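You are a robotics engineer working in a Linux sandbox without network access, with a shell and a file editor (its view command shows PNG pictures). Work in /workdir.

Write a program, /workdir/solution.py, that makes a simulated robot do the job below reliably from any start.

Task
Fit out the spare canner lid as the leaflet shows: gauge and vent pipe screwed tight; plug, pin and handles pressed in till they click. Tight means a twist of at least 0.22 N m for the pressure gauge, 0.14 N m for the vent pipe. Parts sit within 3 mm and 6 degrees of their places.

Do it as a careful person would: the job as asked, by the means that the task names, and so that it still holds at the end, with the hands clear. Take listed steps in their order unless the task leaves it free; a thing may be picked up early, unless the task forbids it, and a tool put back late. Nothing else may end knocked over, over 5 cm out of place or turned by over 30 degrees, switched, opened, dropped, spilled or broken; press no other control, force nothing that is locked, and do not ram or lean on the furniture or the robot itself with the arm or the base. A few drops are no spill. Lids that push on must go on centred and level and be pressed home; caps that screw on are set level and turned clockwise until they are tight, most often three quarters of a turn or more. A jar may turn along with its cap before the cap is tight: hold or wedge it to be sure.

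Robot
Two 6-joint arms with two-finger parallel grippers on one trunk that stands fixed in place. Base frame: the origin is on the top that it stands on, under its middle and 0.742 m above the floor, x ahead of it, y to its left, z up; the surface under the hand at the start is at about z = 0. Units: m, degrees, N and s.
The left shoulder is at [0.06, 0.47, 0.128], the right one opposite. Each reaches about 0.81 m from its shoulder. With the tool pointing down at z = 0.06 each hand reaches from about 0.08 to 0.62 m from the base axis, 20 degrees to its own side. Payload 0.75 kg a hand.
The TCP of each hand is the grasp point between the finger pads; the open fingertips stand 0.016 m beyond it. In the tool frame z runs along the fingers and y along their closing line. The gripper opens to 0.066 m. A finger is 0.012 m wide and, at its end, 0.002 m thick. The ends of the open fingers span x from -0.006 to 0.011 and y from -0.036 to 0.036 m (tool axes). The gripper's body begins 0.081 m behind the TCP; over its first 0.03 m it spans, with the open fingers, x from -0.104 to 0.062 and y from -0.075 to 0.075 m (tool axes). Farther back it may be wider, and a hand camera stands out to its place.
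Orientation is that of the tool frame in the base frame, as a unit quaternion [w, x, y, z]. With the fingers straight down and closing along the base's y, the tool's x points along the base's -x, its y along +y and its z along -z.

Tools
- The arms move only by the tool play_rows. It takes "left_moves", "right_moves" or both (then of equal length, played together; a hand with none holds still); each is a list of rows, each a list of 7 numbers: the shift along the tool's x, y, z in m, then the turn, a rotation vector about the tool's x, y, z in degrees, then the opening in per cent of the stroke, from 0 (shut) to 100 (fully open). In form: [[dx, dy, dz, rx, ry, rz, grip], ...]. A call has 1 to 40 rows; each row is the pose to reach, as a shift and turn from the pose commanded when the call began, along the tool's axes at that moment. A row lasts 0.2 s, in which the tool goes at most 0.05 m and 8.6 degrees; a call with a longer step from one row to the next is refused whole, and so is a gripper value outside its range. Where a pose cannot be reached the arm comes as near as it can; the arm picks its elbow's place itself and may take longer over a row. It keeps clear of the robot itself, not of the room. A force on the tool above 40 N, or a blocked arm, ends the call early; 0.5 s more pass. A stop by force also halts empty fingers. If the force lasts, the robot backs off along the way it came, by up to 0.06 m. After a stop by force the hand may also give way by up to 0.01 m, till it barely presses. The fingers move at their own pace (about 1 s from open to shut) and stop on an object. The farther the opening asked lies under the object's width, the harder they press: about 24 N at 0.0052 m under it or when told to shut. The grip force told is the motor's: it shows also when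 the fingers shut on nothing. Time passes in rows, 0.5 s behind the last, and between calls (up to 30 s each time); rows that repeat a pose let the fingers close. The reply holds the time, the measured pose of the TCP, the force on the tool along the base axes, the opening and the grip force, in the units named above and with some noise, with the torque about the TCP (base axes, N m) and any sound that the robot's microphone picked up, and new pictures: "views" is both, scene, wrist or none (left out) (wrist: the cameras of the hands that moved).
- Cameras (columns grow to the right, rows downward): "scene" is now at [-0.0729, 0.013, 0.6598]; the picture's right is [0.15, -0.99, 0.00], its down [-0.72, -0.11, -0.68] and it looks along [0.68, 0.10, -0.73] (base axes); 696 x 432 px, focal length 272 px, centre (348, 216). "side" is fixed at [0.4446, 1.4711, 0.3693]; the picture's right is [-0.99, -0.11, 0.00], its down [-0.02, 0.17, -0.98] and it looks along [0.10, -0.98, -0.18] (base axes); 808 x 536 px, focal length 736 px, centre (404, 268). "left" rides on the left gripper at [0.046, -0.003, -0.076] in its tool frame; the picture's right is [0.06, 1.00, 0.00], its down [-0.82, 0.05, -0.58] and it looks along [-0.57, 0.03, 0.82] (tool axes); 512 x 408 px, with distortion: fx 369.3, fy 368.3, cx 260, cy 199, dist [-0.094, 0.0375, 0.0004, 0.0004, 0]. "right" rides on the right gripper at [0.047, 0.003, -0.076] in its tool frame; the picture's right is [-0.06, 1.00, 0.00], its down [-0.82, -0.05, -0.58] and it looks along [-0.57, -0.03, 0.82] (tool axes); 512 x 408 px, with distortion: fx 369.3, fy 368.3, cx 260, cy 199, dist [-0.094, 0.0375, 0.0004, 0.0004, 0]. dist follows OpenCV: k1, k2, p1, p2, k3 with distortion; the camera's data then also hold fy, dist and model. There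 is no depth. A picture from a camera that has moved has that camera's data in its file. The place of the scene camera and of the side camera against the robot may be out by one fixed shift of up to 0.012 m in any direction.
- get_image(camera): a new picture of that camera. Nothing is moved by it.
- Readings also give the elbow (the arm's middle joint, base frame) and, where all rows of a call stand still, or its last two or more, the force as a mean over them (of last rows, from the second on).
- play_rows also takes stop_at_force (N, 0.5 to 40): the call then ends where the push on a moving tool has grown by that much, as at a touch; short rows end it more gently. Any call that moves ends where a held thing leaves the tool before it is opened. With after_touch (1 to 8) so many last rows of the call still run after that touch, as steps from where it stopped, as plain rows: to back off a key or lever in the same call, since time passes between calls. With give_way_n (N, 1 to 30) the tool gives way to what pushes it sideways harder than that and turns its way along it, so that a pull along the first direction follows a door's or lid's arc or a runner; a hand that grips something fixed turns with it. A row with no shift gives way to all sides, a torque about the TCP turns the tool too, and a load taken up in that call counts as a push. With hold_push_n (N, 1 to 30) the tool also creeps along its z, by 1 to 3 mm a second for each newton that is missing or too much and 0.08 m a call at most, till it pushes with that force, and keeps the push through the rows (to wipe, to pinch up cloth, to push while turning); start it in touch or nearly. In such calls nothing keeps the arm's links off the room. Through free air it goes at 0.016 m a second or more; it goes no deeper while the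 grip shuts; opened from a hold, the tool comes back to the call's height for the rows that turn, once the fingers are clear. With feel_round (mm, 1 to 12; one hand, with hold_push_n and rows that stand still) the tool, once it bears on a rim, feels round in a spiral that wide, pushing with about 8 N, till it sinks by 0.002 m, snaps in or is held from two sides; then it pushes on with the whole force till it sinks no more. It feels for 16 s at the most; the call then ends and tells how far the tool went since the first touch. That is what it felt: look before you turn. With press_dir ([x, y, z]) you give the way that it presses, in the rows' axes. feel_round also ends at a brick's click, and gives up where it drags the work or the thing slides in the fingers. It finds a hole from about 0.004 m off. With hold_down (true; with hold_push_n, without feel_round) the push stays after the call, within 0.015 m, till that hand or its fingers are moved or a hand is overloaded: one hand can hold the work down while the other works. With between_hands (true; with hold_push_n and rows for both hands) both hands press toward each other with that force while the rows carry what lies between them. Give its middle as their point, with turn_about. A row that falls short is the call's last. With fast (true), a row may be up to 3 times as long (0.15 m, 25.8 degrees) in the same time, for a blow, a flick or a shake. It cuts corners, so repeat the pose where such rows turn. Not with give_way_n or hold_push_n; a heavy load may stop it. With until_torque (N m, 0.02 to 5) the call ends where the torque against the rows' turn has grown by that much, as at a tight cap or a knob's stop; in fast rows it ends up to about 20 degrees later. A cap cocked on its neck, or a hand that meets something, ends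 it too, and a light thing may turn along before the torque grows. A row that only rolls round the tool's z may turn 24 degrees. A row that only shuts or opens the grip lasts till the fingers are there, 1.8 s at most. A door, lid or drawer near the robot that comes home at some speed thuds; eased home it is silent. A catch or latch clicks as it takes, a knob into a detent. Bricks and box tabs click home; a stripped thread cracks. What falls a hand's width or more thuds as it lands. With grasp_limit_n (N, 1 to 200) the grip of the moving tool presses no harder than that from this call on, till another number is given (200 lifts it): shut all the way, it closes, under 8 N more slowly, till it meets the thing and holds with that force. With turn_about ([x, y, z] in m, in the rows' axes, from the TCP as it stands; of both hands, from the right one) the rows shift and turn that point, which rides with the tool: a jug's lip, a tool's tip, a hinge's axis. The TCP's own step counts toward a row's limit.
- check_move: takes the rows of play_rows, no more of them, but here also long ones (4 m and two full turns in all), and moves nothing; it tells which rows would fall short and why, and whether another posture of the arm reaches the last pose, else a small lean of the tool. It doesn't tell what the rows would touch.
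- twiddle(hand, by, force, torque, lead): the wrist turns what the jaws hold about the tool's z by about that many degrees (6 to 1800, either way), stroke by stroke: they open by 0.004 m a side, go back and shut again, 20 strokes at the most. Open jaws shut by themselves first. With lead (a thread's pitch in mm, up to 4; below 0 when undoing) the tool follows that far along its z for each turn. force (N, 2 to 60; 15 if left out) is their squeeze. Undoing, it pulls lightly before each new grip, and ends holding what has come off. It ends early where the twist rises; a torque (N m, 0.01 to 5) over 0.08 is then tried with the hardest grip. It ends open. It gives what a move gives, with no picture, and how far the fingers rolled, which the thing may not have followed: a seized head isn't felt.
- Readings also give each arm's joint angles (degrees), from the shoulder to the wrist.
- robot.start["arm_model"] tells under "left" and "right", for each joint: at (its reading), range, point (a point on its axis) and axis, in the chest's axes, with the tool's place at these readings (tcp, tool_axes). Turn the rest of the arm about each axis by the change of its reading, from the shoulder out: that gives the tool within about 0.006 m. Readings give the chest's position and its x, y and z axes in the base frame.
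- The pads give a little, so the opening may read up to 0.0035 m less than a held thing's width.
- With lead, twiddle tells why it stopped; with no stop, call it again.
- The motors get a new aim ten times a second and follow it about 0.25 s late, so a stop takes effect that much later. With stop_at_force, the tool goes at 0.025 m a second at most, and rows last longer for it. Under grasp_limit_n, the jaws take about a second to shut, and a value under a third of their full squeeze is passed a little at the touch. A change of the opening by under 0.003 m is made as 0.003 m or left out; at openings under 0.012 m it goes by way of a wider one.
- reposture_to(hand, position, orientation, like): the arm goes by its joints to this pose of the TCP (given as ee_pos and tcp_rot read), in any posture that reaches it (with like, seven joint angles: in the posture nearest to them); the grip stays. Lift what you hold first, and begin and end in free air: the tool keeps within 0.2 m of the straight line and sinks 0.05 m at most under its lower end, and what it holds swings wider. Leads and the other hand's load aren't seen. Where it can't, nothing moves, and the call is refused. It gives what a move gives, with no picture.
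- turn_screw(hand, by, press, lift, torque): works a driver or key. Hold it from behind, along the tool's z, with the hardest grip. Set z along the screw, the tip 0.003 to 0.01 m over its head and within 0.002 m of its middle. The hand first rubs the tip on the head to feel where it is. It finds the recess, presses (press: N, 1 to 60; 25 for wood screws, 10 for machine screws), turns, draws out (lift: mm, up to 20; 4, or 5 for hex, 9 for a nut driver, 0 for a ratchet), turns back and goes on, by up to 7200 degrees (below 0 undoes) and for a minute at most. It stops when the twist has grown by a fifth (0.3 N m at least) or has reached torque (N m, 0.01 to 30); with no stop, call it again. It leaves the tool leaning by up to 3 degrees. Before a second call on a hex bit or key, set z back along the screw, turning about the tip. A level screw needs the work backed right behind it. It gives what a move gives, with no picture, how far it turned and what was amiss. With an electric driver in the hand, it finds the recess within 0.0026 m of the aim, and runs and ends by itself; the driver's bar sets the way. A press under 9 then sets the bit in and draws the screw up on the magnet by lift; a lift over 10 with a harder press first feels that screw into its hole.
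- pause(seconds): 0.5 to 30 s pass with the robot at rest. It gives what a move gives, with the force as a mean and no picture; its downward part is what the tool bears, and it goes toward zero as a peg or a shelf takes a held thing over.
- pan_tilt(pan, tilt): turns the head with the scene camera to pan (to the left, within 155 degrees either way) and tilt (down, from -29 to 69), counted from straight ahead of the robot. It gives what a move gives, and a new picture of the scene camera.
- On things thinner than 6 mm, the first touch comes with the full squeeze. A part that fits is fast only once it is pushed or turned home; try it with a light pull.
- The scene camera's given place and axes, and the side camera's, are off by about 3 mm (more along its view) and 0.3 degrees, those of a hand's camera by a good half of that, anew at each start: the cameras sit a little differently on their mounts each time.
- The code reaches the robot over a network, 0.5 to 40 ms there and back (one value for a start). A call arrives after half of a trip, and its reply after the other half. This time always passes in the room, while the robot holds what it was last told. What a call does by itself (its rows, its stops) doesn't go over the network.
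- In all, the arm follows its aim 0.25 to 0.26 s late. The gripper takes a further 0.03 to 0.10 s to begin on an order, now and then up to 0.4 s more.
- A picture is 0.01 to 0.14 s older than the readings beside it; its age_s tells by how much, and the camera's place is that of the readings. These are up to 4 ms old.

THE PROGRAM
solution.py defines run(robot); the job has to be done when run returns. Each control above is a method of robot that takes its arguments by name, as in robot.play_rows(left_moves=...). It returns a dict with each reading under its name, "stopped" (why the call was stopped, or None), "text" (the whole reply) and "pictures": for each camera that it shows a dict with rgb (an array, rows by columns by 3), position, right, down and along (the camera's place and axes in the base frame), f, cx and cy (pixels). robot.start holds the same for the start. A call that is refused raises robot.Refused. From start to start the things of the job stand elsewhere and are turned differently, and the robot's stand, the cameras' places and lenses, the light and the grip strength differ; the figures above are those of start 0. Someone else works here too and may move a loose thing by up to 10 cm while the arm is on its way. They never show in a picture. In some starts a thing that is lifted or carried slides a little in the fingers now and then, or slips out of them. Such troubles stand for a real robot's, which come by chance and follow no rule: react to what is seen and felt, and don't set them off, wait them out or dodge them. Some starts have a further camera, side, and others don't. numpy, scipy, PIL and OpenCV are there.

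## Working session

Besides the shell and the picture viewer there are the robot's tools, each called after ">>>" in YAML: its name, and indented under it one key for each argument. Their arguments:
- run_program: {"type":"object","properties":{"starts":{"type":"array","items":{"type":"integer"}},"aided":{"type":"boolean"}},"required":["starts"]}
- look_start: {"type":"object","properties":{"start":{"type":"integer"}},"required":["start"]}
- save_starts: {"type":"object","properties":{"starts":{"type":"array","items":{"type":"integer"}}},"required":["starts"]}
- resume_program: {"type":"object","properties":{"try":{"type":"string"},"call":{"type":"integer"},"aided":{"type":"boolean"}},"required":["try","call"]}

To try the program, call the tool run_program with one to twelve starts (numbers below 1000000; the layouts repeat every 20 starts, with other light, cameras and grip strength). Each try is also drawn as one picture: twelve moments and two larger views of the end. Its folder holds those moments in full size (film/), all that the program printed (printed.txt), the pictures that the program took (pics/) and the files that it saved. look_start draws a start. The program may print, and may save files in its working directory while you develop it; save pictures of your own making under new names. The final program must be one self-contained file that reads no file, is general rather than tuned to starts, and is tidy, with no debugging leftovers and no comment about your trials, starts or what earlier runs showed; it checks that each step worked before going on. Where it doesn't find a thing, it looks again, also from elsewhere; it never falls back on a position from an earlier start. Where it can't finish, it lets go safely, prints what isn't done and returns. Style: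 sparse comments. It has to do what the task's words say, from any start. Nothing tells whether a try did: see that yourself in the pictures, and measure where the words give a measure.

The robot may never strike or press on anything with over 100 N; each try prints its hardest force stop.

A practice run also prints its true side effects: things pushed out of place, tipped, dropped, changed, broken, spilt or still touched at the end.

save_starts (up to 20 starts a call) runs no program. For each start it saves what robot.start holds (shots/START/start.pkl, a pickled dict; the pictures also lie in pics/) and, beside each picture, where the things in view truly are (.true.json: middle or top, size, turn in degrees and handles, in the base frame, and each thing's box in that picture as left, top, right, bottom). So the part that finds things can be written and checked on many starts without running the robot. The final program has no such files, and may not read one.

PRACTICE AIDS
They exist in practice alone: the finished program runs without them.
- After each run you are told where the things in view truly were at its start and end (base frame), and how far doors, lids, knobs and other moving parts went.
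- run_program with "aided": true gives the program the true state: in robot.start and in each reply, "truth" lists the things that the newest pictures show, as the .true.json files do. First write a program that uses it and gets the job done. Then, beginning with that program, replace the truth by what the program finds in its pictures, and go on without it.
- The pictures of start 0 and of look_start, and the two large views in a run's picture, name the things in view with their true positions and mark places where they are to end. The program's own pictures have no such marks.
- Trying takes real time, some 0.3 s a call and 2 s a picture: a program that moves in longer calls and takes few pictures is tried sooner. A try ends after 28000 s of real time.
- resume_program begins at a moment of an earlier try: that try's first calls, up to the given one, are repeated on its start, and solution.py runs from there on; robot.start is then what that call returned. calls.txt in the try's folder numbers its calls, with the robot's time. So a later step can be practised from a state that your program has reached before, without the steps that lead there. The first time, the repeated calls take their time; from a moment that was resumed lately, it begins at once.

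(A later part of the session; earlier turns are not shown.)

>>> run_program:
  starts: [39,60,64,74,63,65,66,68,71,73,75,78]
  aided: true

```text
start 39: the program ran to its end; ended at 1817 s after 1476 calls; force stops 0; side effects: none; picture: runs/039_start39/film.png
truly, at the start (base frame, m): gauge washer middle [0.445, -0.315, 0.022], turned -90.0 degrees; regulator weight middle [0.44, 0.354, 0.037], turned -25.0 degrees; weight ring middle [0.37, 0.23, 0.024], turned -90.0 degrees; weight ring middle [0.37, 0.315, 0.024], turned -90.0 degrees; pressure gauge middle [0.555, -0.062, 0.011], turned 135.0 degrees; vent pipe middle [0.217, 0.317, 0.026], turned 67.0 degrees; safety plug middle [0.428, -0.396, 0.01], turned 105.0 degrees; lock pin middle [0.5, -0.261, 0.02], turned 101.0 degrees; lid handle middle [0.298, 0.304, 0.023], turned -169.0 degrees; lid handle middle [0.294, -0.306, 0.023], turned 148.0 degrees; spare canner lid middle [0.345, -0.005, 0.042], turned -90.0 degrees; canner board middle [0.355, -0.005, 0.016], turned -90.0 degrees; canner leaflet middle [0.636, 0.231, 0.133], turned -90.0 degrees
truly, at the end (base frame, m): gauge washer middle [0.345, -0.007, 0.058], turned -52.0 degrees; regulator weight middle [0.345, 0.066, 0.098], turned -66.0 degrees; weight ring middle [0.344, 0.065, 0.081], turned -131.0 degrees; weight ring middle [0.345, 0.065, 0.088], turned -147.0 degrees; pressure gauge middle [0.345, -0.006, 0.099], turned -157.0 degrees; vent pipe middle [0.345, 0.066, 0.075], turned 38.0 degrees; safety plug middle [0.345, -0.078, 0.064], turned 125.0 degrees; lock pin middle [0.273, -0.006, 0.067], turned 136.0 degrees; lid handle middle [0.346, 0.154, 0.039], turned -90.0 degrees; lid handle middle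 [0.344, -0.166, 0.039], turned 90.0 degrees
266|562|313 TROUBLE gauge it is stuck
429|708|392 TROUBLE gauge it is stuck
592|834|475 TROUBLE gauge it is stuck
1476|2458|1817 ALL DONE []

start 60: the program ran to its end; ended at 1997 s after 2149 calls; force stops 0; side effects: none; picture: runs/039_start60/film.png
truly, at the start (base frame, m): gauge washer middle [0.445, -0.315, 0.022], turned -90.0 degrees; regulator weight middle [0.483, 0.219, 0.037], turned 171.0 degrees; weight ring middle [0.37, 0.23, 0.024], turned -90.0 degrees; weight ring middle [0.37, 0.315, 0.024], turned -90.0 degrees; pressure gauge middle [0.514, -0.273, 0.023], turned -19.0 degrees; vent pipe middle [0.195, 0.298, 0.026], turned -145.0 degrees; safety plug middle [0.543, -0.19, 0.01], turned -31.0 degrees; lock pin middle [0.438, -0.403, 0.007], turned -169.0 degrees; lid handle middle [0.298, 0.24, 0.023], turned -31.0 degrees; lid handle middle [0.226, -0.272, 0.023], turned 142.0 degrees; spare canner lid middle [0.345, -0.005, 0.042], turned -90.0 degrees; canner board middle [0.355, -0.005, 0.016], turned -90.0 degrees; canner leaflet middle [0.632, 0.2, 0.133], turned -91.0 degrees
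truly, at the end (base frame, m): gauge washer middle [0.344, -0.007, 0.058], turned -41.0 degrees; regulator weight middle [0.344, 0.065, 0.098], turned 143.0 degrees; weight ring middle [0.345, 0.065, 0.081], turned -150.0 degrees; weight ring middle [0.345, 0.065, 0.088], turned -140.0 degrees; pressure gauge middle [0.344, -0.006, 0.099], turned -91.0 degrees; vent pipe middle [0.344, 0.066, 0.075], turned 132.0 degrees; safety plug middle [0.344, -0.078, 0.064], turned 0.0 degrees; lock pin middle [0.272, -0.006, 0.067], turned -5.0 degrees; lid handle middle [0.344, 0.154, 0.039], turned 89.0 degrees; lid handle middle [0.344, -0.166, 0.039], turned 90.0 degrees
339|628|332 TROUBLE gauge it has moved
584|787|411 TROUBLE gauge it has moved
2149|2822|1997 ALL DONE []

start 64: the program ran to its end; ended at 1599 s after 1410 calls; force stops 0; side effects: none; picture: runs/039_start64/film.png
truly, at the start (base frame, m): gauge washer middle [0.395, -0.315, 0.022], turned -90.0 degrees; regulator weight middle [0.432, 0.265, 0.037], turned -94.0 degrees; weight ring middle [0.32, 0.23, 0.024], turned -90.0 degrees; weight ring middle [0.32, 0.315, 0.024], turned -90.0 degrees; pressure gauge middle [0.484, -0.172, 0.019], turned -128.0 degrees; vent pipe middle [0.107, 0.123, 0.01], turned -37.0 degrees; safety plug middle [0.442, -0.314, 0.022], turned -146.0 degrees; lock pin middle [0.321, -0.286, 0.02], turned 61.0 degrees; lid handle middle [0.18, 0.281, 0.023], turned 71.0 degrees; lid handle middle [0.185, -0.336, 0.023], turned -40.0 degrees; spare canner lid middle [0.295, -0.005, 0.042], turned -90.0 degrees; canner board middle [0.305, -0.005, 0.016], turned -90.0 degrees; canner leaflet middle [0.575, 0.215, 0.133], turned -90.0 degrees
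truly, at the end (base frame, m): gauge washer middle [0.294, -0.005, 0.058], turned -68.0 degrees; regulator weight middle [0.295, 0.065, 0.098], turned -103.0 degrees; weight ring middle [0.295, 0.066, 0.081], turned -144.0 degrees; weight ring middle [0.295, 0.065, 0.088], turned -166.0 degrees; pressure gauge middle [0.294, -0.006, 0.099], turned -90.0 degrees; vent pipe middle [0.294, 0.066, 0.075], turned 124.0 degrees; safety plug middle [0.294, -0.078, 0.064], turned -109.0 degrees; lock pin middle [0.222, -0.006, 0.067], turned 164.0 degrees; lid handle middle [0.294, 0.154, 0.039], turned 90.0 degrees; lid handle middle [0.294, -0.166, 0.039], turned -90.0 degrees; canner leaflet middle [0.575, 0.215, 0.133], turned -90.0 degrees
1410|2211|1599 ALL DONE []

start 74: the program ran to its end; ended at 2079 s after 2933 calls; force stops 0; side effects: none; picture: runs/039_start74/film.png
truly, at the start (base frame, m): gauge washer middle [0.345, -0.315, 0.022], turned -90.0 degrees; regulator weight middle [0.187, 0.391, 0.015], turned 0.0 degrees; weight ring middle [0.27, 0.23, 0.024], turned -90.0 degrees; weight ring middle [0.27, 0.315, 0.024], turned -90.0 degrees; pressure gauge middle [0.293, -0.376, 0.02], turned 93.0 degrees; vent pipe middle [0.355, 0.23, 0.032], turned -90.0 degrees; safety plug middle [0.395, -0.263, 0.022], turned -121.0 degrees; lock pin middle [0.425, -0.244, 0.013], turned -51.0 degrees; lid handle middle [0.098, 0.276, 0.023], turned -177.0 degrees; lid handle middle [0.12, -0.249, 0.023], turned 16.0 degrees; spare canner lid middle [0.245, -0.005, 0.042], turned -90.0 degrees; canner board middle [0.255, -0.005, 0.016], turned -90.0 degrees; canner leaflet middle [0.533, 0.194, 0.133], turned -88.0 degrees
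truly, at the end (base frame, m): gauge washer middle [0.245, -0.005, 0.058], turned -38.0 degrees; regulator weight middle [-0.061, 0.033, 0.015], turned 172.0 degrees; weight ring middle [0.27, 0.23, 0.024], turned -90.0 degrees; weight ring middle [0.27, 0.315, 0.024], turned -90.0 degrees; pressure gauge middle [0.245, -0.005, 0.099], turned -90.0 degrees; vent pipe middle [0.245, 0.067, 0.075], turned -133.0 degrees; safety plug middle [0.245, -0.077, 0.064], turned -99.0 degrees; lock pin middle [0.173, -0.005, 0.067], turned -84.0 degrees; lid handle middle [0.245, 0.155, 0.039], turned -90.0 degrees; lid handle middle [0.245, -0.165, 0.039], turned -91.0 degrees; canner leaflet middle [0.533, 0.194, 0.133], turned -88.0 degrees
1106|1343|863 TROUBLE weight no way to grasp it
1167|1384|883 TROUBLE weight no way to grasp it
1990|1721|1052 TROUBLE weight stopped in row 32 (left hand): the held thing left the tool;
2102|2385|1496 GAVE UP 3 dev time limit
2933|3169|2079 NOT DONE [3, 4, 5]

start 63: the program ran to its end; ended at 1748 s after 2430 calls; force stops 0; side effects: none; picture: runs/039_start63/film.png
truly, at the start (base frame, m): gauge washer middle [0.345, -0.315, 0.022], turned -90.0 degrees; regulator weight middle [0.39, 0.323, 0.037], turned -77.0 degrees; weight ring middle [0.27, 0.23, 0.024], turned -90.0 degrees; weight ring middle [0.27, 0.315, 0.024], turned -90.0 degrees; pressure gauge middle [0.401, -0.339, 0.023], turned -61.0 degrees; vent pipe middle [0.355, 0.23, 0.032], turned -90.0 degrees; safety plug middle [0.372, -0.273, 0.022], turned 1.0 degrees; lock pin middle [0.225, -0.399, 0.008], turned -107.0 degrees; lid handle middle [0.097, 0.23, 0.023], turned 99.0 degrees; lid handle middle [0.125, -0.268, 0.023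], turned -64.0 degrees; spare canner lid middle [0.245, -0.005, 0.042], turned -90.0 degrees; canner board middle [0.255, -0.005, 0.016], turned -90.0 degrees; canner leaflet middle [0.525, 0.215, 0.133], turned -90.0 degrees
truly, at the end (base frame, m): gauge washer middle [0.245, -0.006, 0.058], turned -18.0 degrees; regulator weight middle [0.245, 0.066, 0.098], turned -45.0 degrees; weight ring middle [0.246, 0.066, 0.081], turned -139.0 degrees; weight ring middle [0.246, 0.065, 0.088], turned -173.0 degrees; pressure gauge middle [0.245, -0.006, 0.099], turned -90.0 degrees; vent pipe middle [0.245, 0.066, 0.075], turned -127.0 degrees; safety plug middle [0.245, -0.078, 0.064], turned 44.0 degrees; lock pin middle [0.173, -0.006, 0.067], turned 92.0 degrees; lid handle middle [0.245, 0.154, 0.039], turned -90.0 degrees; lid handle middle [0.245, -0.166, 0.039], turned -90.0 degrees; canner leaflet middle [0.525, 0.215, 0.133], turned -90.0 degrees
2430|2529|1748 ALL DONE []

start 65: the program ran to its end; ended at 3228 s after 3157 calls; force stops 0; side effects: cn lid is still touched; picture: runs/039_start65/film.png
truly, at the start (base frame, m): gauge washer middle [0.395, -0.265, 0.022], turned -90.0 degrees; regulator weight middle [0.209, 0.392, 0.037], turned -71.0 degrees; weight ring middle [0.32, 0.28, 0.024], turned -90.0 degrees; weight ring middle [0.32, 0.365, 0.024], turned -90.0 degrees; pressure gauge middle [0.476, -0.158, 0.02], turned 121.0 degrees; vent pipe middle [0.435, 0.332, 0.026], turned 96.0 degrees; safety plug middle [0.326, -0.303, 0.022], turned -114.0 degrees; lock pin middle [0.305, -0.25, 0.02], turned 12.0 degrees; lid handle middle [0.21, 0.28, 0.023], turned -134.0 degrees; lid handle middle [0.19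, -0.259, 0.023], turned 93.0 degrees; spare canner lid middle [0.295, 0.045, 0.042], turned -90.0 degrees; canner board middle [0.305, 0.045, 0.016], turned -90.0 degrees; canner leaflet middle [0.582, 0.227, 0.133], turned -90.0 degrees
truly, at the end (base frame, m): gauge washer middle [0.317, 0.476, 0.083], turned 121.0 degrees; regulator weight middle [0.21, 0.39, 0.037], turned -71.0 degrees; weight ring middle [0.321, 0.278, 0.024], turned -90.0 degrees; weight ring middle [0.321, 0.363, 0.024], turned -90.0 degrees; pressure gauge middle [0.328, 0.478, 0.122], turned -12.0 degrees; vent pipe middle [0.253, 0.487, 0.117], turned -163.0 degrees; safety plug middle [0.293, -0.029, 0.022], turned -99.0 degrees; lock pin middle [0.191, 0.028, 0.02], turned 115.0 degrees; lid handle middle [0.295, 0.204, 0.023], turned -88.0 degrees; lid handle middle [0.293, -0.114, 0.023], turned 84.0 degrees; spare canner lid middle [0.313, 0.475, 0.067], turned -9.0 degrees; canner leaflet middle [0.582, 0.227, 0.133], turned -90.0 degrees
1261|1246|745 TROUBLE vent pipe it sits badly in the fingers
1287|1312|808 TROUBLE vent pipe it sits badly in the fingers
1418|1463|916 TROUBLE vent pipe it sits badly in the fingers
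1421|1468|920 TROUBLE vent pipe stopped in row 3 (left hand): the held thing left the tool
1696|2047|1302 GAVE UP 2 dev time limit
1855|3436|1885 GAVE UP 6 cannot find the plug
2917|5038|2546 GAVE UP 7 dev time limit
2965|5253|2636 TROUBLE handle no way to grasp it
2972|5311|2663 TROUBLE handle no way to grasp it
2979|5363|2686 TROUBLE handle no way to grasp it
2986|5421|2712 TROUBLE handle no way to grasp it
2993|5479|2737 TROUBLE handle no way to grasp it
3000|5534|2762 TROUBLE handle no way to grasp it
3008|5595|2788 TROUBLE handle no way to grasp it
3015|5652|2813 TROUBLE handle no way to grasp it
3022|5706|2837 TROUBLE handle no way to grasp it
3029|5760|2862 TROUBLE handle no way to grasp it
3036|5812|2886 TROUBLE handle no way to grasp it
3037|5826|2894 GAVE UP 8 could not fit the handle: no way to grasp it
3084|6015|2982 TROUBLE handle no way to grasp it
3091|6068|3009 TROUBLE handle no way to grasp it
3098|6115|3033 TROUBLE handle no way to grasp it
3105|6161|3055 TROUBLE handle no way to grasp it
3112|6210|3078 TROUBLE handle no way to grasp it
3119|6255|3099 TROUBLE handle no way to grasp it
3126|6303|3121 TROUBLE handle no way to grasp it
3133|6350|3142 TROUBLE handle no way to grasp it
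3140|6400|3166 TROUBLE handle no way to grasp it
3147|6449|3188 TROUBLE handle no way to grasp it
3154|6496|3212 TROUBLE handle no way to grasp it
3155|6505|3218 GAVE UP 9 could not fit the handle: no way to grasp it
3157|6522|3228 NOT DONE [2, 3, 4, 5, 6, 7, 8, 9]

start 66: the program ran to its end; ended at 2168 s after 2852 calls; force stops 0; side effects: none; picture: runs/039_start66/film.png
truly, at the start (base frame, m): gauge washer middle [0.445, -0.315, 0.022], turned -90.0 degrees; regulator weight middle [0.22, 0.348, 0.037], turned -127.0 degrees; weight ring middle [0.37, 0.23, 0.024], turned -90.0 degrees; weight ring middle [0.37, 0.315, 0.024], turned -90.0 degrees; pressure gauge middle [0.388, -0.386, 0.018], turned 48.0 degrees; vent pipe middle [0.24, 0.212, 0.026], turned -98.0 degrees; safety plug middle [0.503, -0.312, 0.022], turned -156.0 degrees; lock pin middle [0.397, -0.234, 0.02], turned 171.0 degrees; lid handle middle [0.255, 0.255, 0.023], turned -90.0 degrees; lid handle middle [0.289, -0.381, 0.02], turned 156.0 degrees; spare canner lid middle [0.345, -0.005, 0.042], turned -90.0 degrees; canner board middle [0.355, -0.005, 0.016], turned -90.0 degrees; canner leaflet middle [0.636, 0.199, 0.133], turned -91.0 degrees
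truly, at the end (base frame, m): gauge washer middle [0.343, -0.007, 0.058], turned -75.0 degrees; regulator weight middle [0.344, 0.066, 0.098], turned -156.0 degrees; weight ring middle [0.344, 0.065, 0.081], turned -152.0 degrees; weight ring middle [0.345, 0.065, 0.088], turned -171.0 degrees; pressure gauge middle [0.344, -0.006, 0.099], turned -91.0 degrees; vent pipe middle [0.344, 0.066, 0.075], turned -56.0 degrees; safety plug middle [0.344, -0.078, 0.064], turned -109.0 degrees; lock pin middle [0.396, -0.235, 0.019], turned -115.0 degrees; lid handle middle [0.344, 0.154, 0.039], turned -90.0 degrees; lid handle middle [0.344, -0.166, 0.039], turned 90.0 degrees
1192|2005|1343 TROUBLE pin something is in the way
1450|2241|1452 TROUBLE pin something is in the way
1711|2422|1556 TROUBLE pin something is in the way
1970|2601|1661 TROUBLE pin something is in the way
2231|2765|1764 TROUBLE pin something is in the way
2490|2934|1867 TROUBLE pin something is in the way
2738|3077|1952 GAVE UP 7 dev time limit
2852|3290|2168 NOT DONE [7]

start 68: the program ran to its end; ended at 1787 s after 1484 calls; force stops 0; side effects: none; picture: runs/039_start68/film.png
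truly, at the start (base frame, m): gauge washer middle [0.445, -0.315, 0.022], turned -90.0 degrees; regulator weight middle [0.468, 0.404, 0.015], turned -157.0 degrees; weight ring middle [0.37, 0.23, 0.024], turned -90.0 degrees; weight ring middle [0.37, 0.315, 0.024], turned -90.0 degrees; pressure gauge middle [0.541, -0.097, 0.016], turned -32.0 degrees; vent pipe middle [0.241, 0.214, 0.026], turned 107.0 degrees; safety plug middle [0.532, -0.241, 0.01], turned -45.0 degrees; lock pin middle [0.477, -0.358, 0.02], turned -141.0 degrees; lid handle middle [0.237, 0.387, 0.015], turned -135.0 degrees; lid handle middle [0.282, -0.379, 0.02], turned 176.0 degrees; spare canner lid middle [0.345, -0.005, 0.042], turned -90.0 degrees; canner board middle [0.355, -0.005, 0.016], turned -90.0 degrees; canner leaflet middle [0.636, 0.232, 0.133], turned -90.0 degrees
truly, at the end (base frame, m): gauge washer middle [0.345, -0.004, 0.058], turned -98.0 degrees; regulator weight middle [0.345, 0.066, 0.098], turned -129.0 degrees; weight ring middle [0.344, 0.067, 0.081], turned -144.0 degrees; weight ring middle [0.344, 0.066, 0.088], turned -164.0 degrees; pressure gauge middle [0.345, -0.005, 0.099], turned -91.0 degrees; vent pipe middle [0.345, 0.067, 0.075], turned -7.0 degrees; safety plug middle [0.345, -0.077, 0.064], turned 13.0 degrees; lock pin middle [0.273, -0.005, 0.067], turned 122.0 degrees; lid handle middle [0.344, 0.155, 0.039], turned -90.0 degrees; lid handle middle [0.345, -0.165, 0.039], turned 90.0 degrees
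1484|2424|1786 ALL DONE []

start 71: the program ran to its end; ended at 2338 s after 2225 calls; force stops 0; side effects: cn lock on the floor; picture: runs/039_start71/film.png
truly, at the start (base frame, m): gauge washer middle [0.445, -0.315, 0.022], turned -90.0 degrees; regulator weight middle [0.244, 0.402, 0.015], turned -179.0 degrees; weight ring middle [0.37, 0.23, 0.024], turned -90.0 degrees; weight ring middle [0.37, 0.315, 0.024], turned -90.0 degrees; pressure gauge middle [0.523, -0.137, 0.021], turned 63.0 degrees; vent pipe middle [0.482, 0.35, 0.026], turned 20.0 degrees; safety plug middle [0.411, -0.401, 0.01], turned -109.0 degrees; lock pin middle [0.467, -0.41, 0.007], turned -155.0 degrees; lid handle middle [0.255, 0.255, 0.023], turned -90.0 degrees; lid handle middle [0.2, -0.295, 0.023], turned -180.0 degrees; spare canner lid middle [0.345, -0.005, 0.042], turned -90.0 degrees; canner board middle [0.355, -0.005, 0.016], turned -90.0 degrees; canner leaflet middle [0.625, 0.215, 0.133], turned -90.0 degrees
truly, at the end (base frame, m): gauge washer middle [0.344, -0.004, 0.058], turned -67.0 degrees; regulator weight middle [0.344, 0.068, 0.098], turned -46.0 degrees; weight ring middle [0.344, 0.067, 0.081], turned -145.0 degrees; weight ring middle [0.344, 0.067, 0.088], turned -137.0 degrees; pressure gauge middle [0.464, -0.418, 0.011], turned 164.0 degrees; vent pipe middle [0.344, 0.069, 0.075], turned 8.0 degrees; safety plug middle [0.345, -0.075, 0.064], turned -38.0 degrees; lock pin middle [0.842, -1.099, -0.734], turned -25.0 degrees; lid handle middle [0.343, 0.157, 0.039], turned -90.0 degrees; lid handle middle [0.345, -0.163, 0.039], turned 91.0 degrees
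304|546|296 TROUBLE gauge stopped in row 7 (right hand): the held thing left the tool; the
893|955|537 TROUBLE gauge it has moved
1210|1100|628 TROUBLE gauge stopped in row 18 (right hand): the held thing left the tool; 
1620|1414|877 GAVE UP 1 dev time limit
2092|2864|1992 GAVE UP 7 cannot find the pin
2102|2902|2037 TROUBLE handle it has moved
2225|3183|2338 NOT DONE [1, 7]

start 73: the program ran to its end; ended at 1776 s after 1677 calls; force stops 0; side effects: none; picture: runs/039_start73/film.png
truly, at the start (base frame, m): gauge washer middle [0.445, -0.315, 0.022], turned -90.0 degrees; regulator weight middle [0.485, 0.278, 0.037], turned -50.0 degrees; weight ring middle [0.37, 0.23, 0.024], turned -90.0 degrees; weight ring middle [0.37, 0.315, 0.024], turned -90.0 degrees; pressure gauge middle [0.533, -0.099, 0.018], turned 82.0 degrees; vent pipe middle [0.301, 0.415, 0.014], turned -116.0 degrees; safety plug middle [0.532, -0.308, 0.009], turned -114.0 degrees; lock pin middle [0.445, -0.35, 0.02], turned -168.0 degrees; lid handle middle [0.281, 0.259, 0.023], turned -26.0 degrees; lid handle middle [0.298, -0.296, 0.023], turned 153.0 degrees; spare canner lid middle [0.345, -0.005, 0.042], turned -90.0 degrees; canner board middle [0.355, -0.005, 0.016], turned -90.0 degrees; canner leaflet middle [0.633, 0.178, 0.133], turned -90.0 degrees
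truly, at the end (base frame, m): gauge washer middle [0.344, -0.004, 0.058], turned -82.0 degrees; regulator weight middle [0.345, 0.067, 0.098], turned -52.0 degrees; weight ring middle [0.345, 0.068, 0.081], turned -135.0 degrees; weight ring middle [0.345, 0.067, 0.088], turned -141.0 degrees; pressure gauge middle [0.344, -0.004, 0.099], turned -92.0 degrees; vent pipe middle [0.344, 0.068, 0.075], turned -107.0 degrees; safety plug middle [0.345, -0.076, 0.064], turned -106.0 degrees; lock pin middle [0.272, -0.004, 0.067], turned 150.0 degrees; lid handle middle [0.344, 0.156, 0.039], turned 90.0 degrees; lid handle middle [0.345, -0.164, 0.039], turned 90.0 degrees
1677|2432|1776 ALL DONE []

start 75: the program ran to its end; ended at 1793 s after 1241 calls; force stops 0; side effects: none; picture: runs/039_start75/film.png
truly, at the start (base frame, m): gauge washer middle [0.445, -0.315, 0.022], turned -90.0 degrees; regulator weight middle [0.486, 0.376, 0.031], turned 63.0 degrees; weight ring middle [0.37, 0.23, 0.024], turned -90.0 degrees; weight ring middle [0.37, 0.315, 0.024], turned -90.0 degrees; pressure gauge middle [0.406, -0.23, 0.023], turned 40.0 degrees; vent pipe middle [0.267, 0.345, 0.026], turned 133.0 degrees; safety plug middle [0.395, -0.381, 0.01], turned -144.0 degrees; lock pin middle [0.436, -0.361, 0.02], turned -92.0 degrees; lid handle middle [0.451, 0.267, 0.023], turned -87.0 degrees; lid handle middle [0.183, -0.324, 0.017], turned 0.0 degrees; spare canner lid middle [0.345, -0.005, 0.042], turned -90.0 degrees; canner board middle [0.355, -0.005, 0.016], turned -90.0 degrees; canner leaflet middle [0.638, 0.211, 0.133], turned -90.0 degrees
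truly, at the end (base frame, m): gauge washer middle [0.345, -0.005, 0.058], turned -53.0 degrees; regulator weight middle [0.345, 0.067, 0.098], turned -83.0 degrees; weight ring middle [0.345, 0.067, 0.081], turned -139.0 degrees; weight ring middle [0.345, 0.068, 0.088], turned -144.0 degrees; pressure gauge middle [0.345, -0.005, 0.099], turned -119.0 degrees; vent pipe middle [0.345, 0.067, 0.075], turned 67.0 degrees; safety plug middle [0.345, -0.077, 0.064], turned -171.0 degrees; lock pin middle [0.273, -0.005, 0.067], turned 163.0 degrees; lid handle middle [0.345, 0.155, 0.039], turned -90.0 degrees; lid handle middle [0.345, -0.165, 0.039], turned 90.0 degrees
1099|2093|1498 TROUBLE handle no way to grasp it
1145|2219|1616 TROUBLE handle it has moved
1241|2390|1792 ALL DONE []

start 78: the program ran to its end; ended at 1868 s after 2506 calls; force stops 0; side effects: none; picture: runs/039_start78/film.png
truly, at the start (base frame, m): gauge washer middle [0.345, -0.315, 0.022], turned -90.0 degrees; regulator weight middle [0.344, 0.399, 0.015], turned -3.0 degrees; weight ring middle [0.27, 0.23, 0.024], turned -90.0 degrees; weight ring middle [0.27, 0.315, 0.024], turned -90.0 degrees; pressure gauge middle [0.425, -0.117, 0.021], turned 74.0 degrees; vent pipe middle [0.206, 0.228, 0.026], turned -153.0 degrees; safety plug middle [0.379, -0.414, 0.01], turned -27.0 degrees; lock pin middle [0.384, -0.253, 0.02], turned 19.0 degrees; lid handle middle [0.176, 0.372, 0.019], turned 118.0 degrees; lid handle middle [0.186, -0.234, 0.023], turned 77.0 degrees; spare canner lid middle [0.245, -0.005, 0.042], turned -90.0 degrees; canner board middle [0.255, -0.005, 0.016], turned -90.0 degrees; canner leaflet middle [0.525, 0.215, 0.133],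 turned -90.0 degrees
truly, at the end (base frame, m): gauge washer middle [0.244, -0.004, 0.058], turned -53.0 degrees; regulator weight middle [0.245, 0.067, 0.098], turned 86.0 degrees; weight ring middle [0.245, 0.067, 0.081], turned -129.0 degrees; weight ring middle [0.244, 0.066, 0.088], turned -148.0 degrees; pressure gauge middle [0.245, -0.005, 0.099], turned -91.0 degrees; vent pipe middle [0.244, 0.067, 0.075], turned 22.0 degrees; safety plug middle [0.245, -0.077, 0.064], turned -42.0 degrees; lock pin middle [0.173, -0.005, 0.067], turned -145.0 degrees; lid handle middle [0.244, 0.155, 0.039], turned -90.0 degrees; lid handle middle [0.245, -0.165, 0.039], turned 91.0 degrees; canner leaflet middle [0.525, 0.215, 0.133], turned -90.0 degrees
2440|2549|1709 TROUBLE handle it has moved
2506|2701|1868 ALL DONE []
```

```bash
cd /workdir; lg(){ awk -F'|' -v a=$2 -v b=$3 '$1>=a && $1<=b' runs/039_start$1/log.txt | cut -c1-165; }; echo == 65; lg 65 900 1430
```

```text
== 65
1126|886|390 plan gauge 4.73 (4, -47, 6, 0) direct
1129|899|451 pre 0.73 293 0.70 [-0.8 1.2 -0.4 0.8 -0.3 0.0] [-0.3 0.5 -0.1 0.4 -0.1 0.5]
1133|904|457 at [0.1 0.4 -0.3 0.2 0.4 -0.0]
1134|907|458 grip [0.5 0.7 0.1 0.2 0.2 0.0] 54.20 56.00 32.40
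1137|913|462 held 0.58 241 [1.5 0.2 -0.7 -1.6 0.6 -0.1] 54.20 true-est (-0.32 0.69 -0.84) tilt 90/91.0 yaw 150.0
1140|927|473 held 0.77 244 [-0.1 -0.3 0.1 1.4 0.5 -0.3] 54.20 true-est (0.45 -0.65 0.50) tilt 1/1.1 yaw -84.0
1140|927|473 aside 0.70 348 (0.25 0.34 0.00)
1149|937|482   settled [0.5 0.2 7.1 -0.0 -0.6 -0.1]
1158|947|490   settled [0.0 -0.2 6.2 -0.1 0.2 0.1]
1159|950|492   to 4.40 [-0.3 -0.6 2.7 0.1 0.1 0.0]
1160|953|493   to 0.70 [0.2 -0.9 0.0 -0.0 0.0 -0.0]
1169|971|514 lid (0.66) 710 [0.3 -0.6 -0.0 -0.0 -0.0 -0.1] true (0 0) 0
1169|971|514 examine gauge 3 (0.70) (0.26 0.19 102.48) true-est (-0.26 -0.19 0.52) tilt 0/0.6 yaw -84.0
1169|971|514 dial -1 0.67 0.10 106.58796
1169|971|514 off [0.2 0.4 3.1 -0.2 -0.6 -84.2] 0.55
1170|976|521 window -168 168
1178|1008|545   stroke 325.98 (1.00 -0.90 120.09) 0.12 21.40
1186|1029|562   stroke 505.74 (0.72 -0.60 122.10) 0.07 21.40
1196|1053|581   stroke 685.60 (0.60 -0.70 120.41) 0.09 21.40
1203|1076|597   stroke 865.65 (0.58 -0.51 120.43) 0.14 21.40
1213|1101|616   stroke 1045.94 (-0.08 0.02 120.47) 0.14 21.40
1221|1116|629   STOPPED stopped in row 8 (left hand): the torque grew by the amount asked; the commanded pose is now the measured one
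1222|1118|630     step 29.21 0.17
1223|1121|631     step 30.73 0.41
1224|1123|632     step 31.98 0.64
1224|1123|632   stroke 1090.28 (0.50 -0.70 120.67) 0.64 21.40
1232|1140|651 lid (0.66) 607 [-0.2 -0.1 0.0 -0.0 0.0 -0.0] true (0 0) 0
1232|1140|651 examine gauge 3 (0.69) (0.79 -0.05 98.55) true-est (-0.79 0.05 0.45) tilt 0/0.2 yaw -93.0
1232|1140|651 dial -1 0.44 0.12 112.48339
1232|1140|651 dial -1 0.67 0.14 131.01485
1232|1140|651 off [0.9 0.0 -0.8 -0.2 0.1 -93.3] 0.17
1232|1140|651 MARK before 2
1244|1167|679 sight ring (0.81) (24.45 235.07 23.66)
1244|1169|679 sight ring (0.81) (24.88 319.67 22.48)
1244|1171|679 sight weight (0.82) (-86.54 346.81 38.11)
1244|1177|679 sight handle (0.75) (-85.73 235.68 21.63)
1244|1191|679 sight vent pipe (0.63 0.56 0.51) (139.58 287.10 24.69)
1250|1221|718 examine vent pipe 3 (0.66) (139.72 287.30 25.39) true-est (0.28 -0.30 0.61) tilt 85/85.5 yaw 96.0
1250|1224|718 plan vent pipe 3.39 (0, -62, 4, 0) direct
1254|1236|735 pre 0.66 218 0.67 [0.3 0.4 -0.5 0.3 -0.5 0.0] [0.2 0.2 -0.3 0.0 -0.1 0.0]
1257|1239|740 at [0.3 -0.6 0.5 -0.1 0.2 0.1]
1258|1240|741 grip [0.2 -0.3 0.2 0.3 0.2 -0.0] 25.10 27.00 33.10
1261|1246|745 held 0.72 214 [0.6 -0.1 0.9 0.4 -1.4 -0.0] 25.10 true-est (0.09 0.22 -0.65) tilt 87/86.9 yaw 94.0
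1261|1246|745 TROUBLE vent pipe it sits badly in the fingers
1275|1278|776 examine vent pipe 3 (0.63) (138.52 287.93 25.43) true-est (0.48 0.07 0.57) tilt 85/84.9 yaw 97.0
1275|1282|776 plan vent pipe 3.40 (0, -62, 6, 0) direct
1279|1298|798 pre 0.69 220 0.68 [0.8 0.3 0.3 0.1 -0.9 0.0] [0.5 -0.0 0.4 -0.2 -0.6 -0.0]
1283|1301|803 at [0.7 0.4 0.3 0.1 -0.1 0.2]
1284|1306|804 grip [-0.1 -0.6 0.5 0.5 -0.3 0.3] 25.10 27.00 32.90
1287|1312|808 held 0.76 221 [0.3 0.0 1.7 -0.1 -1.3 -0.0] 25.10 true-est (0.10 -0.04 -0.82) tilt 86/86.7 yaw 94.0
1287|1312|808 TROUBLE vent pipe it sits badly in the fingers
1301|1343|839 examine vent pipe 3 (0.66) (139.12 287.88 25.50) true-est (-0.12 0.12 0.50) tilt 85/85.2 yaw 97.0
1402|1433|839 plan vent pipe 3.61 (0, -62, 2.5, 0) direct
1406|1451|901 pre 0.66 216 0.69 [0.4 0.4 -0.2 0.0 -0.8 -0.0] [0.2 0.1 0.0 -0.1 -0.4 -0.0]
1414|1457|910 at [0.4 0.0 -0.4 0.1 -0.1 0.1]
1415|1458|912 grip [0.0 -0.9 -0.8 0.3 -0.1 0.1] 25.10 27.00 32.70
1418|1463|916 held 0.73 214 [0.4 -0.0 1.3 0.2 -1.5 -0.0] 25.10 true-est (0.00 -0.04 -0.52) tilt 87/87.2 yaw 93.0
1418|1463|916 TROUBLE vent pipe it sits badly in the fingers
1421|1468|920   STOPPED stopped in row 3 (left hand): the held thing left the tool; the commanded pose is now the measured one
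1421|1468|920 TROUBLE vent pipe stopped in row 3 (left hand): the held thing left the tool; the commanded pose is now the measured one
```

```bash
cd /workdir; lg(){ awk -F'|' -v a=$2 -v b=$3 '$1>=a && $1<=b' runs/039_start$1/log.txt | cut -c1-165; }; lg 65 0 900 | grep -v "  to\|settled" | tail -22; echo ...; lg 65 1422 1700 | grep -v "  to\|settled"
```

```text
58|337|208 at [0.2 0.2 0.0 -0.1 0.2 0.1]
59|340|209 grip [0.3 0.7 0.1 -0.2 0.2 -0.3] 24.20 27.00 32.90
62|347|213 held 0.78 163 [-0.0 -0.1 -0.0 -0.0 -0.3 0.0] 24.20 true-est (1.20 0.58 -1.38) tilt 0/0.5 yaw -91.0
64|362|221 held 0.80 164 [-0.0 -0.0 -0.0 -0.0 -0.1 -0.0] 24.20 true-est (-0.65 -0.33 -0.86) tilt 1/0.2 yaw 39.0
64|362|221 aside 0.56 106 (0.36 0.02 -0.00)
94|420|262 lid (0.58) 617 [0.3 -0.1 -0.0 -0.0 -0.0 -0.0] true (0 0) 0
94|421|262 examine washer 3 (0.79) (0.60 0.58 58.23) true-est (-0.60 0.42 -0.23) tilt 0/0.8 yaw 39.0
94|421|262 off [0.3 0.7 -0.2 -0.3 -0.8 -39.2] 0.78
94|421|262 MARK before 1
100|453|278 examine gauge 3 (0.74) (180.50 -203.63 19.82) true-est (0.50 0.63 0.18) tilt 103/103.5 yaw 121.0
100|453|278 dial 1 0.72 0.00 30.21255
100|454|278 dial 1 0.83 0.00 136.82906
502|676|278 plan gauge 6.74 (0, 105, 6, 180) set down [100.0 -411.1 11.5 90.0 0.0 0.0]
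505|691|341 pre 0.67 262 0.73 [0.3 -0.1 -0.0 -0.1 -0.3 0.1] [0.1 0.0 -0.2 0.1 -0.1 -0.1]
512|698|349 at [0.6 0.2 -0.3 0.4 0.5 0.1]
513|701|350 grip [0.1 0.1 -0.4 0.5 0.2 0.1] 54.20 56.00 32.60
516|706|354 held 0.71 274 [-0.6 -0.1 -0.2 -0.1 -0.1 -0.0] 54.20 true-est (0.54 0.69 0.23) tilt 104/103.5 yaw 121.0
526|717|360 held 0.59 273 [0.6 0.1 0.4 -0.4 -0.5 0.2] 54.20 true-est (-0.30 -0.43 -0.27) tilt 90/89.5 yaw 150.0
542|748|390 examine gauge 3 (0.67) (-88.20 -198.55 23.03) true-est (1.20 -0.45 -0.03) tilt 90/90.7 yaw 150.0
542|748|390 dial 1 0.89 0.00 72.952805
542|748|390 dial 1 0.70 0.00 33.109165
542|748|390 dial 1 0.67 0.00 43.413776
...
1442|1523|984 sight ring (0.79) (24.70 235.34 22.99)
1442|1527|984 sight ring (0.79) (24.61 320.02 24.33)
1442|1535|984 sight weight (0.76) (-86.34 346.59 37.64)
1442|1541|984 sight handle (0.75) (-86.01 234.34 24.52)
1442|1545|984 sight vent pipe (0.74) (160.48 266.84 23.01)
1448|1570|1013 examine vent pipe 3 (0.70) (160.77 266.18 21.77) true-est (0.23 0.82 0.23) tilt 110/110.4 yaw -51.0
1554|1671|1013 plan vent pipe 5.02 (0, -105, 6, 0) set down [90.0 450.0 13.3 0.0 90.0 0.0]
1557|1679|1069 pre 0.63 180 0.68 [-3.2 0.3 -0.7 1.0 -1.1 -0.0] [-0.4 -0.2 -0.1 -0.1 -0.5 -0.0]
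1565|1686|1078 at [-0.1 0.5 0.1 -0.0 0.0 0.2]
1566|1688|1079 grip [0.1 0.6 -0.2 -0.2 -0.0 0.1] 26.00 27.00 32.80
1569|1693|1083 held 0.66 192 [0.1 0.1 -0.4 0.1 -0.3 0.0] 26.00 true-est (0.31 1.31 0.69) tilt 110/111.3 yaw -52.0
1571|1704|1090 held 0.71 194 [-0.4 -0.1 -0.2 0.1 0.6 0.0] 26.00 true-est (-0.32 0.62 0.87) tilt 89/89.0 yaw 61.0
1588|1736|1116 examine vent pipe 3 (0.59) (-112.85 145.03 25.89) true-est (-0.15 0.97 0.11) tilt 85/83.6 yaw 62.0
1588|1741|1116 plan vent pipe 2.53 (0, -54, 6, 0) direct
1591|1755|1132 pre 0.60 231 0.66 [0.1 0.3 -1.5 -1.0 -1.7 -0.0] [-0.1 -0.0 -0.9 -0.4 -1.3 -0.0]
1596|1761|1139 at [-0.1 -0.4 0.2 0.2 0.1 0.2]
1597|1764|1140 grip [0.4 -0.6 0.1 0.2 0.2 0.2] 25.10 27.00 33.30
1600|1771|1144 held 0.76 249 [1.3 -0.1 0.2 0.6 -0.8 0.0] 25.10 true-est (-1.64 0.76 -0.20) tilt 86/85.7 yaw 62.0
1602|1786|1152 held 0.68 250 [0.2 -0.1 0.2 0.4 0.5 0.0] 25.10 true-est (-1.27 -0.19 -0.71) tilt 0/0.4 yaw 112.0
1602|1786|1152 aside 0.62 223 (0.26 -0.64 0.00)
1621|1825|1181 lid (0.69) 483 [-0.2 -0.4 0.0 -0.0 0.0 0.1] true (0 0) 0
1621|1825|1181 examine vent pipe 3 (0.75) (0.01 71.84 79.66) true-est (-0.01 0.16 -0.66) tilt 0/0.4 yaw 113.0
1621|1825|1181 off [0.3 0.1 4.4 -0.5 -0.2 -131.0] 0.41
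1621|1826|1181 window -8 68
1628|1846|1196   stroke 75.58 (0.43 72.27 74.53) 0.09 24.20
1633|1859|1203   stroke 150.92 (-0.21 71.44 74.64) 0.07 25.70
1638|1874|1211   stroke 226.01 (1.00 72.75 75.49) 0.10 24.50
1642|1887|1218   stroke 301.44 (-0.01 71.53 75.18) 0.08 24.50
1646|1900|1225   stroke 377.11 (0.19 71.63 74.88) 0.08 25.70
1650|1912|1232   stroke 452.62 (1.08 72.43 74.92) 0.06 24.50
1654|1925|1238   stroke 527.63 (0.08 71.63 74.52) 0.14 24.50
1658|1936|1245   stroke 603.20 (-0.12 71.53 74.20) 0.11 25.70
1662|1949|1252   stroke 678.70 (0.78 72.24 73.92) 0.08 24.20
1669|1967|1261   stroke 753.68 (0.19 72.34 75.30) 0.11 24.80
1674|1983|1270   stroke 828.78 (-0.49 71.75 75.06) 0.12 26.00
1679|1998|1277   stroke 904.07 (0.08 72.23 74.58) 0.08 24.50
1684|2013|1285   stroke 979.07 (-0.36 71.97 74.29) 0.14 24.80
1688|2027|1292   stroke 1054.33 (-0.76 71.47 73.79) 0.07 25.70
1693|2040|1299   STOPPED stopped in row 7 (left hand): the torque grew by the amount asked; the commanded pose is now the measured one
1694|2043|1300     step 33.45 0.29
1695|2045|1301     step 34.66 0.43
1696|2047|1302 GAVE UP 2 dev time limit
1697|2062|1308   STOPPED stopped in row 24 (left hand): the held thing left the tool; the commanded pose is now the measured one
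1697|2062|1308   SOUND heard thud
1700|2073|1313 MARK before 6
```

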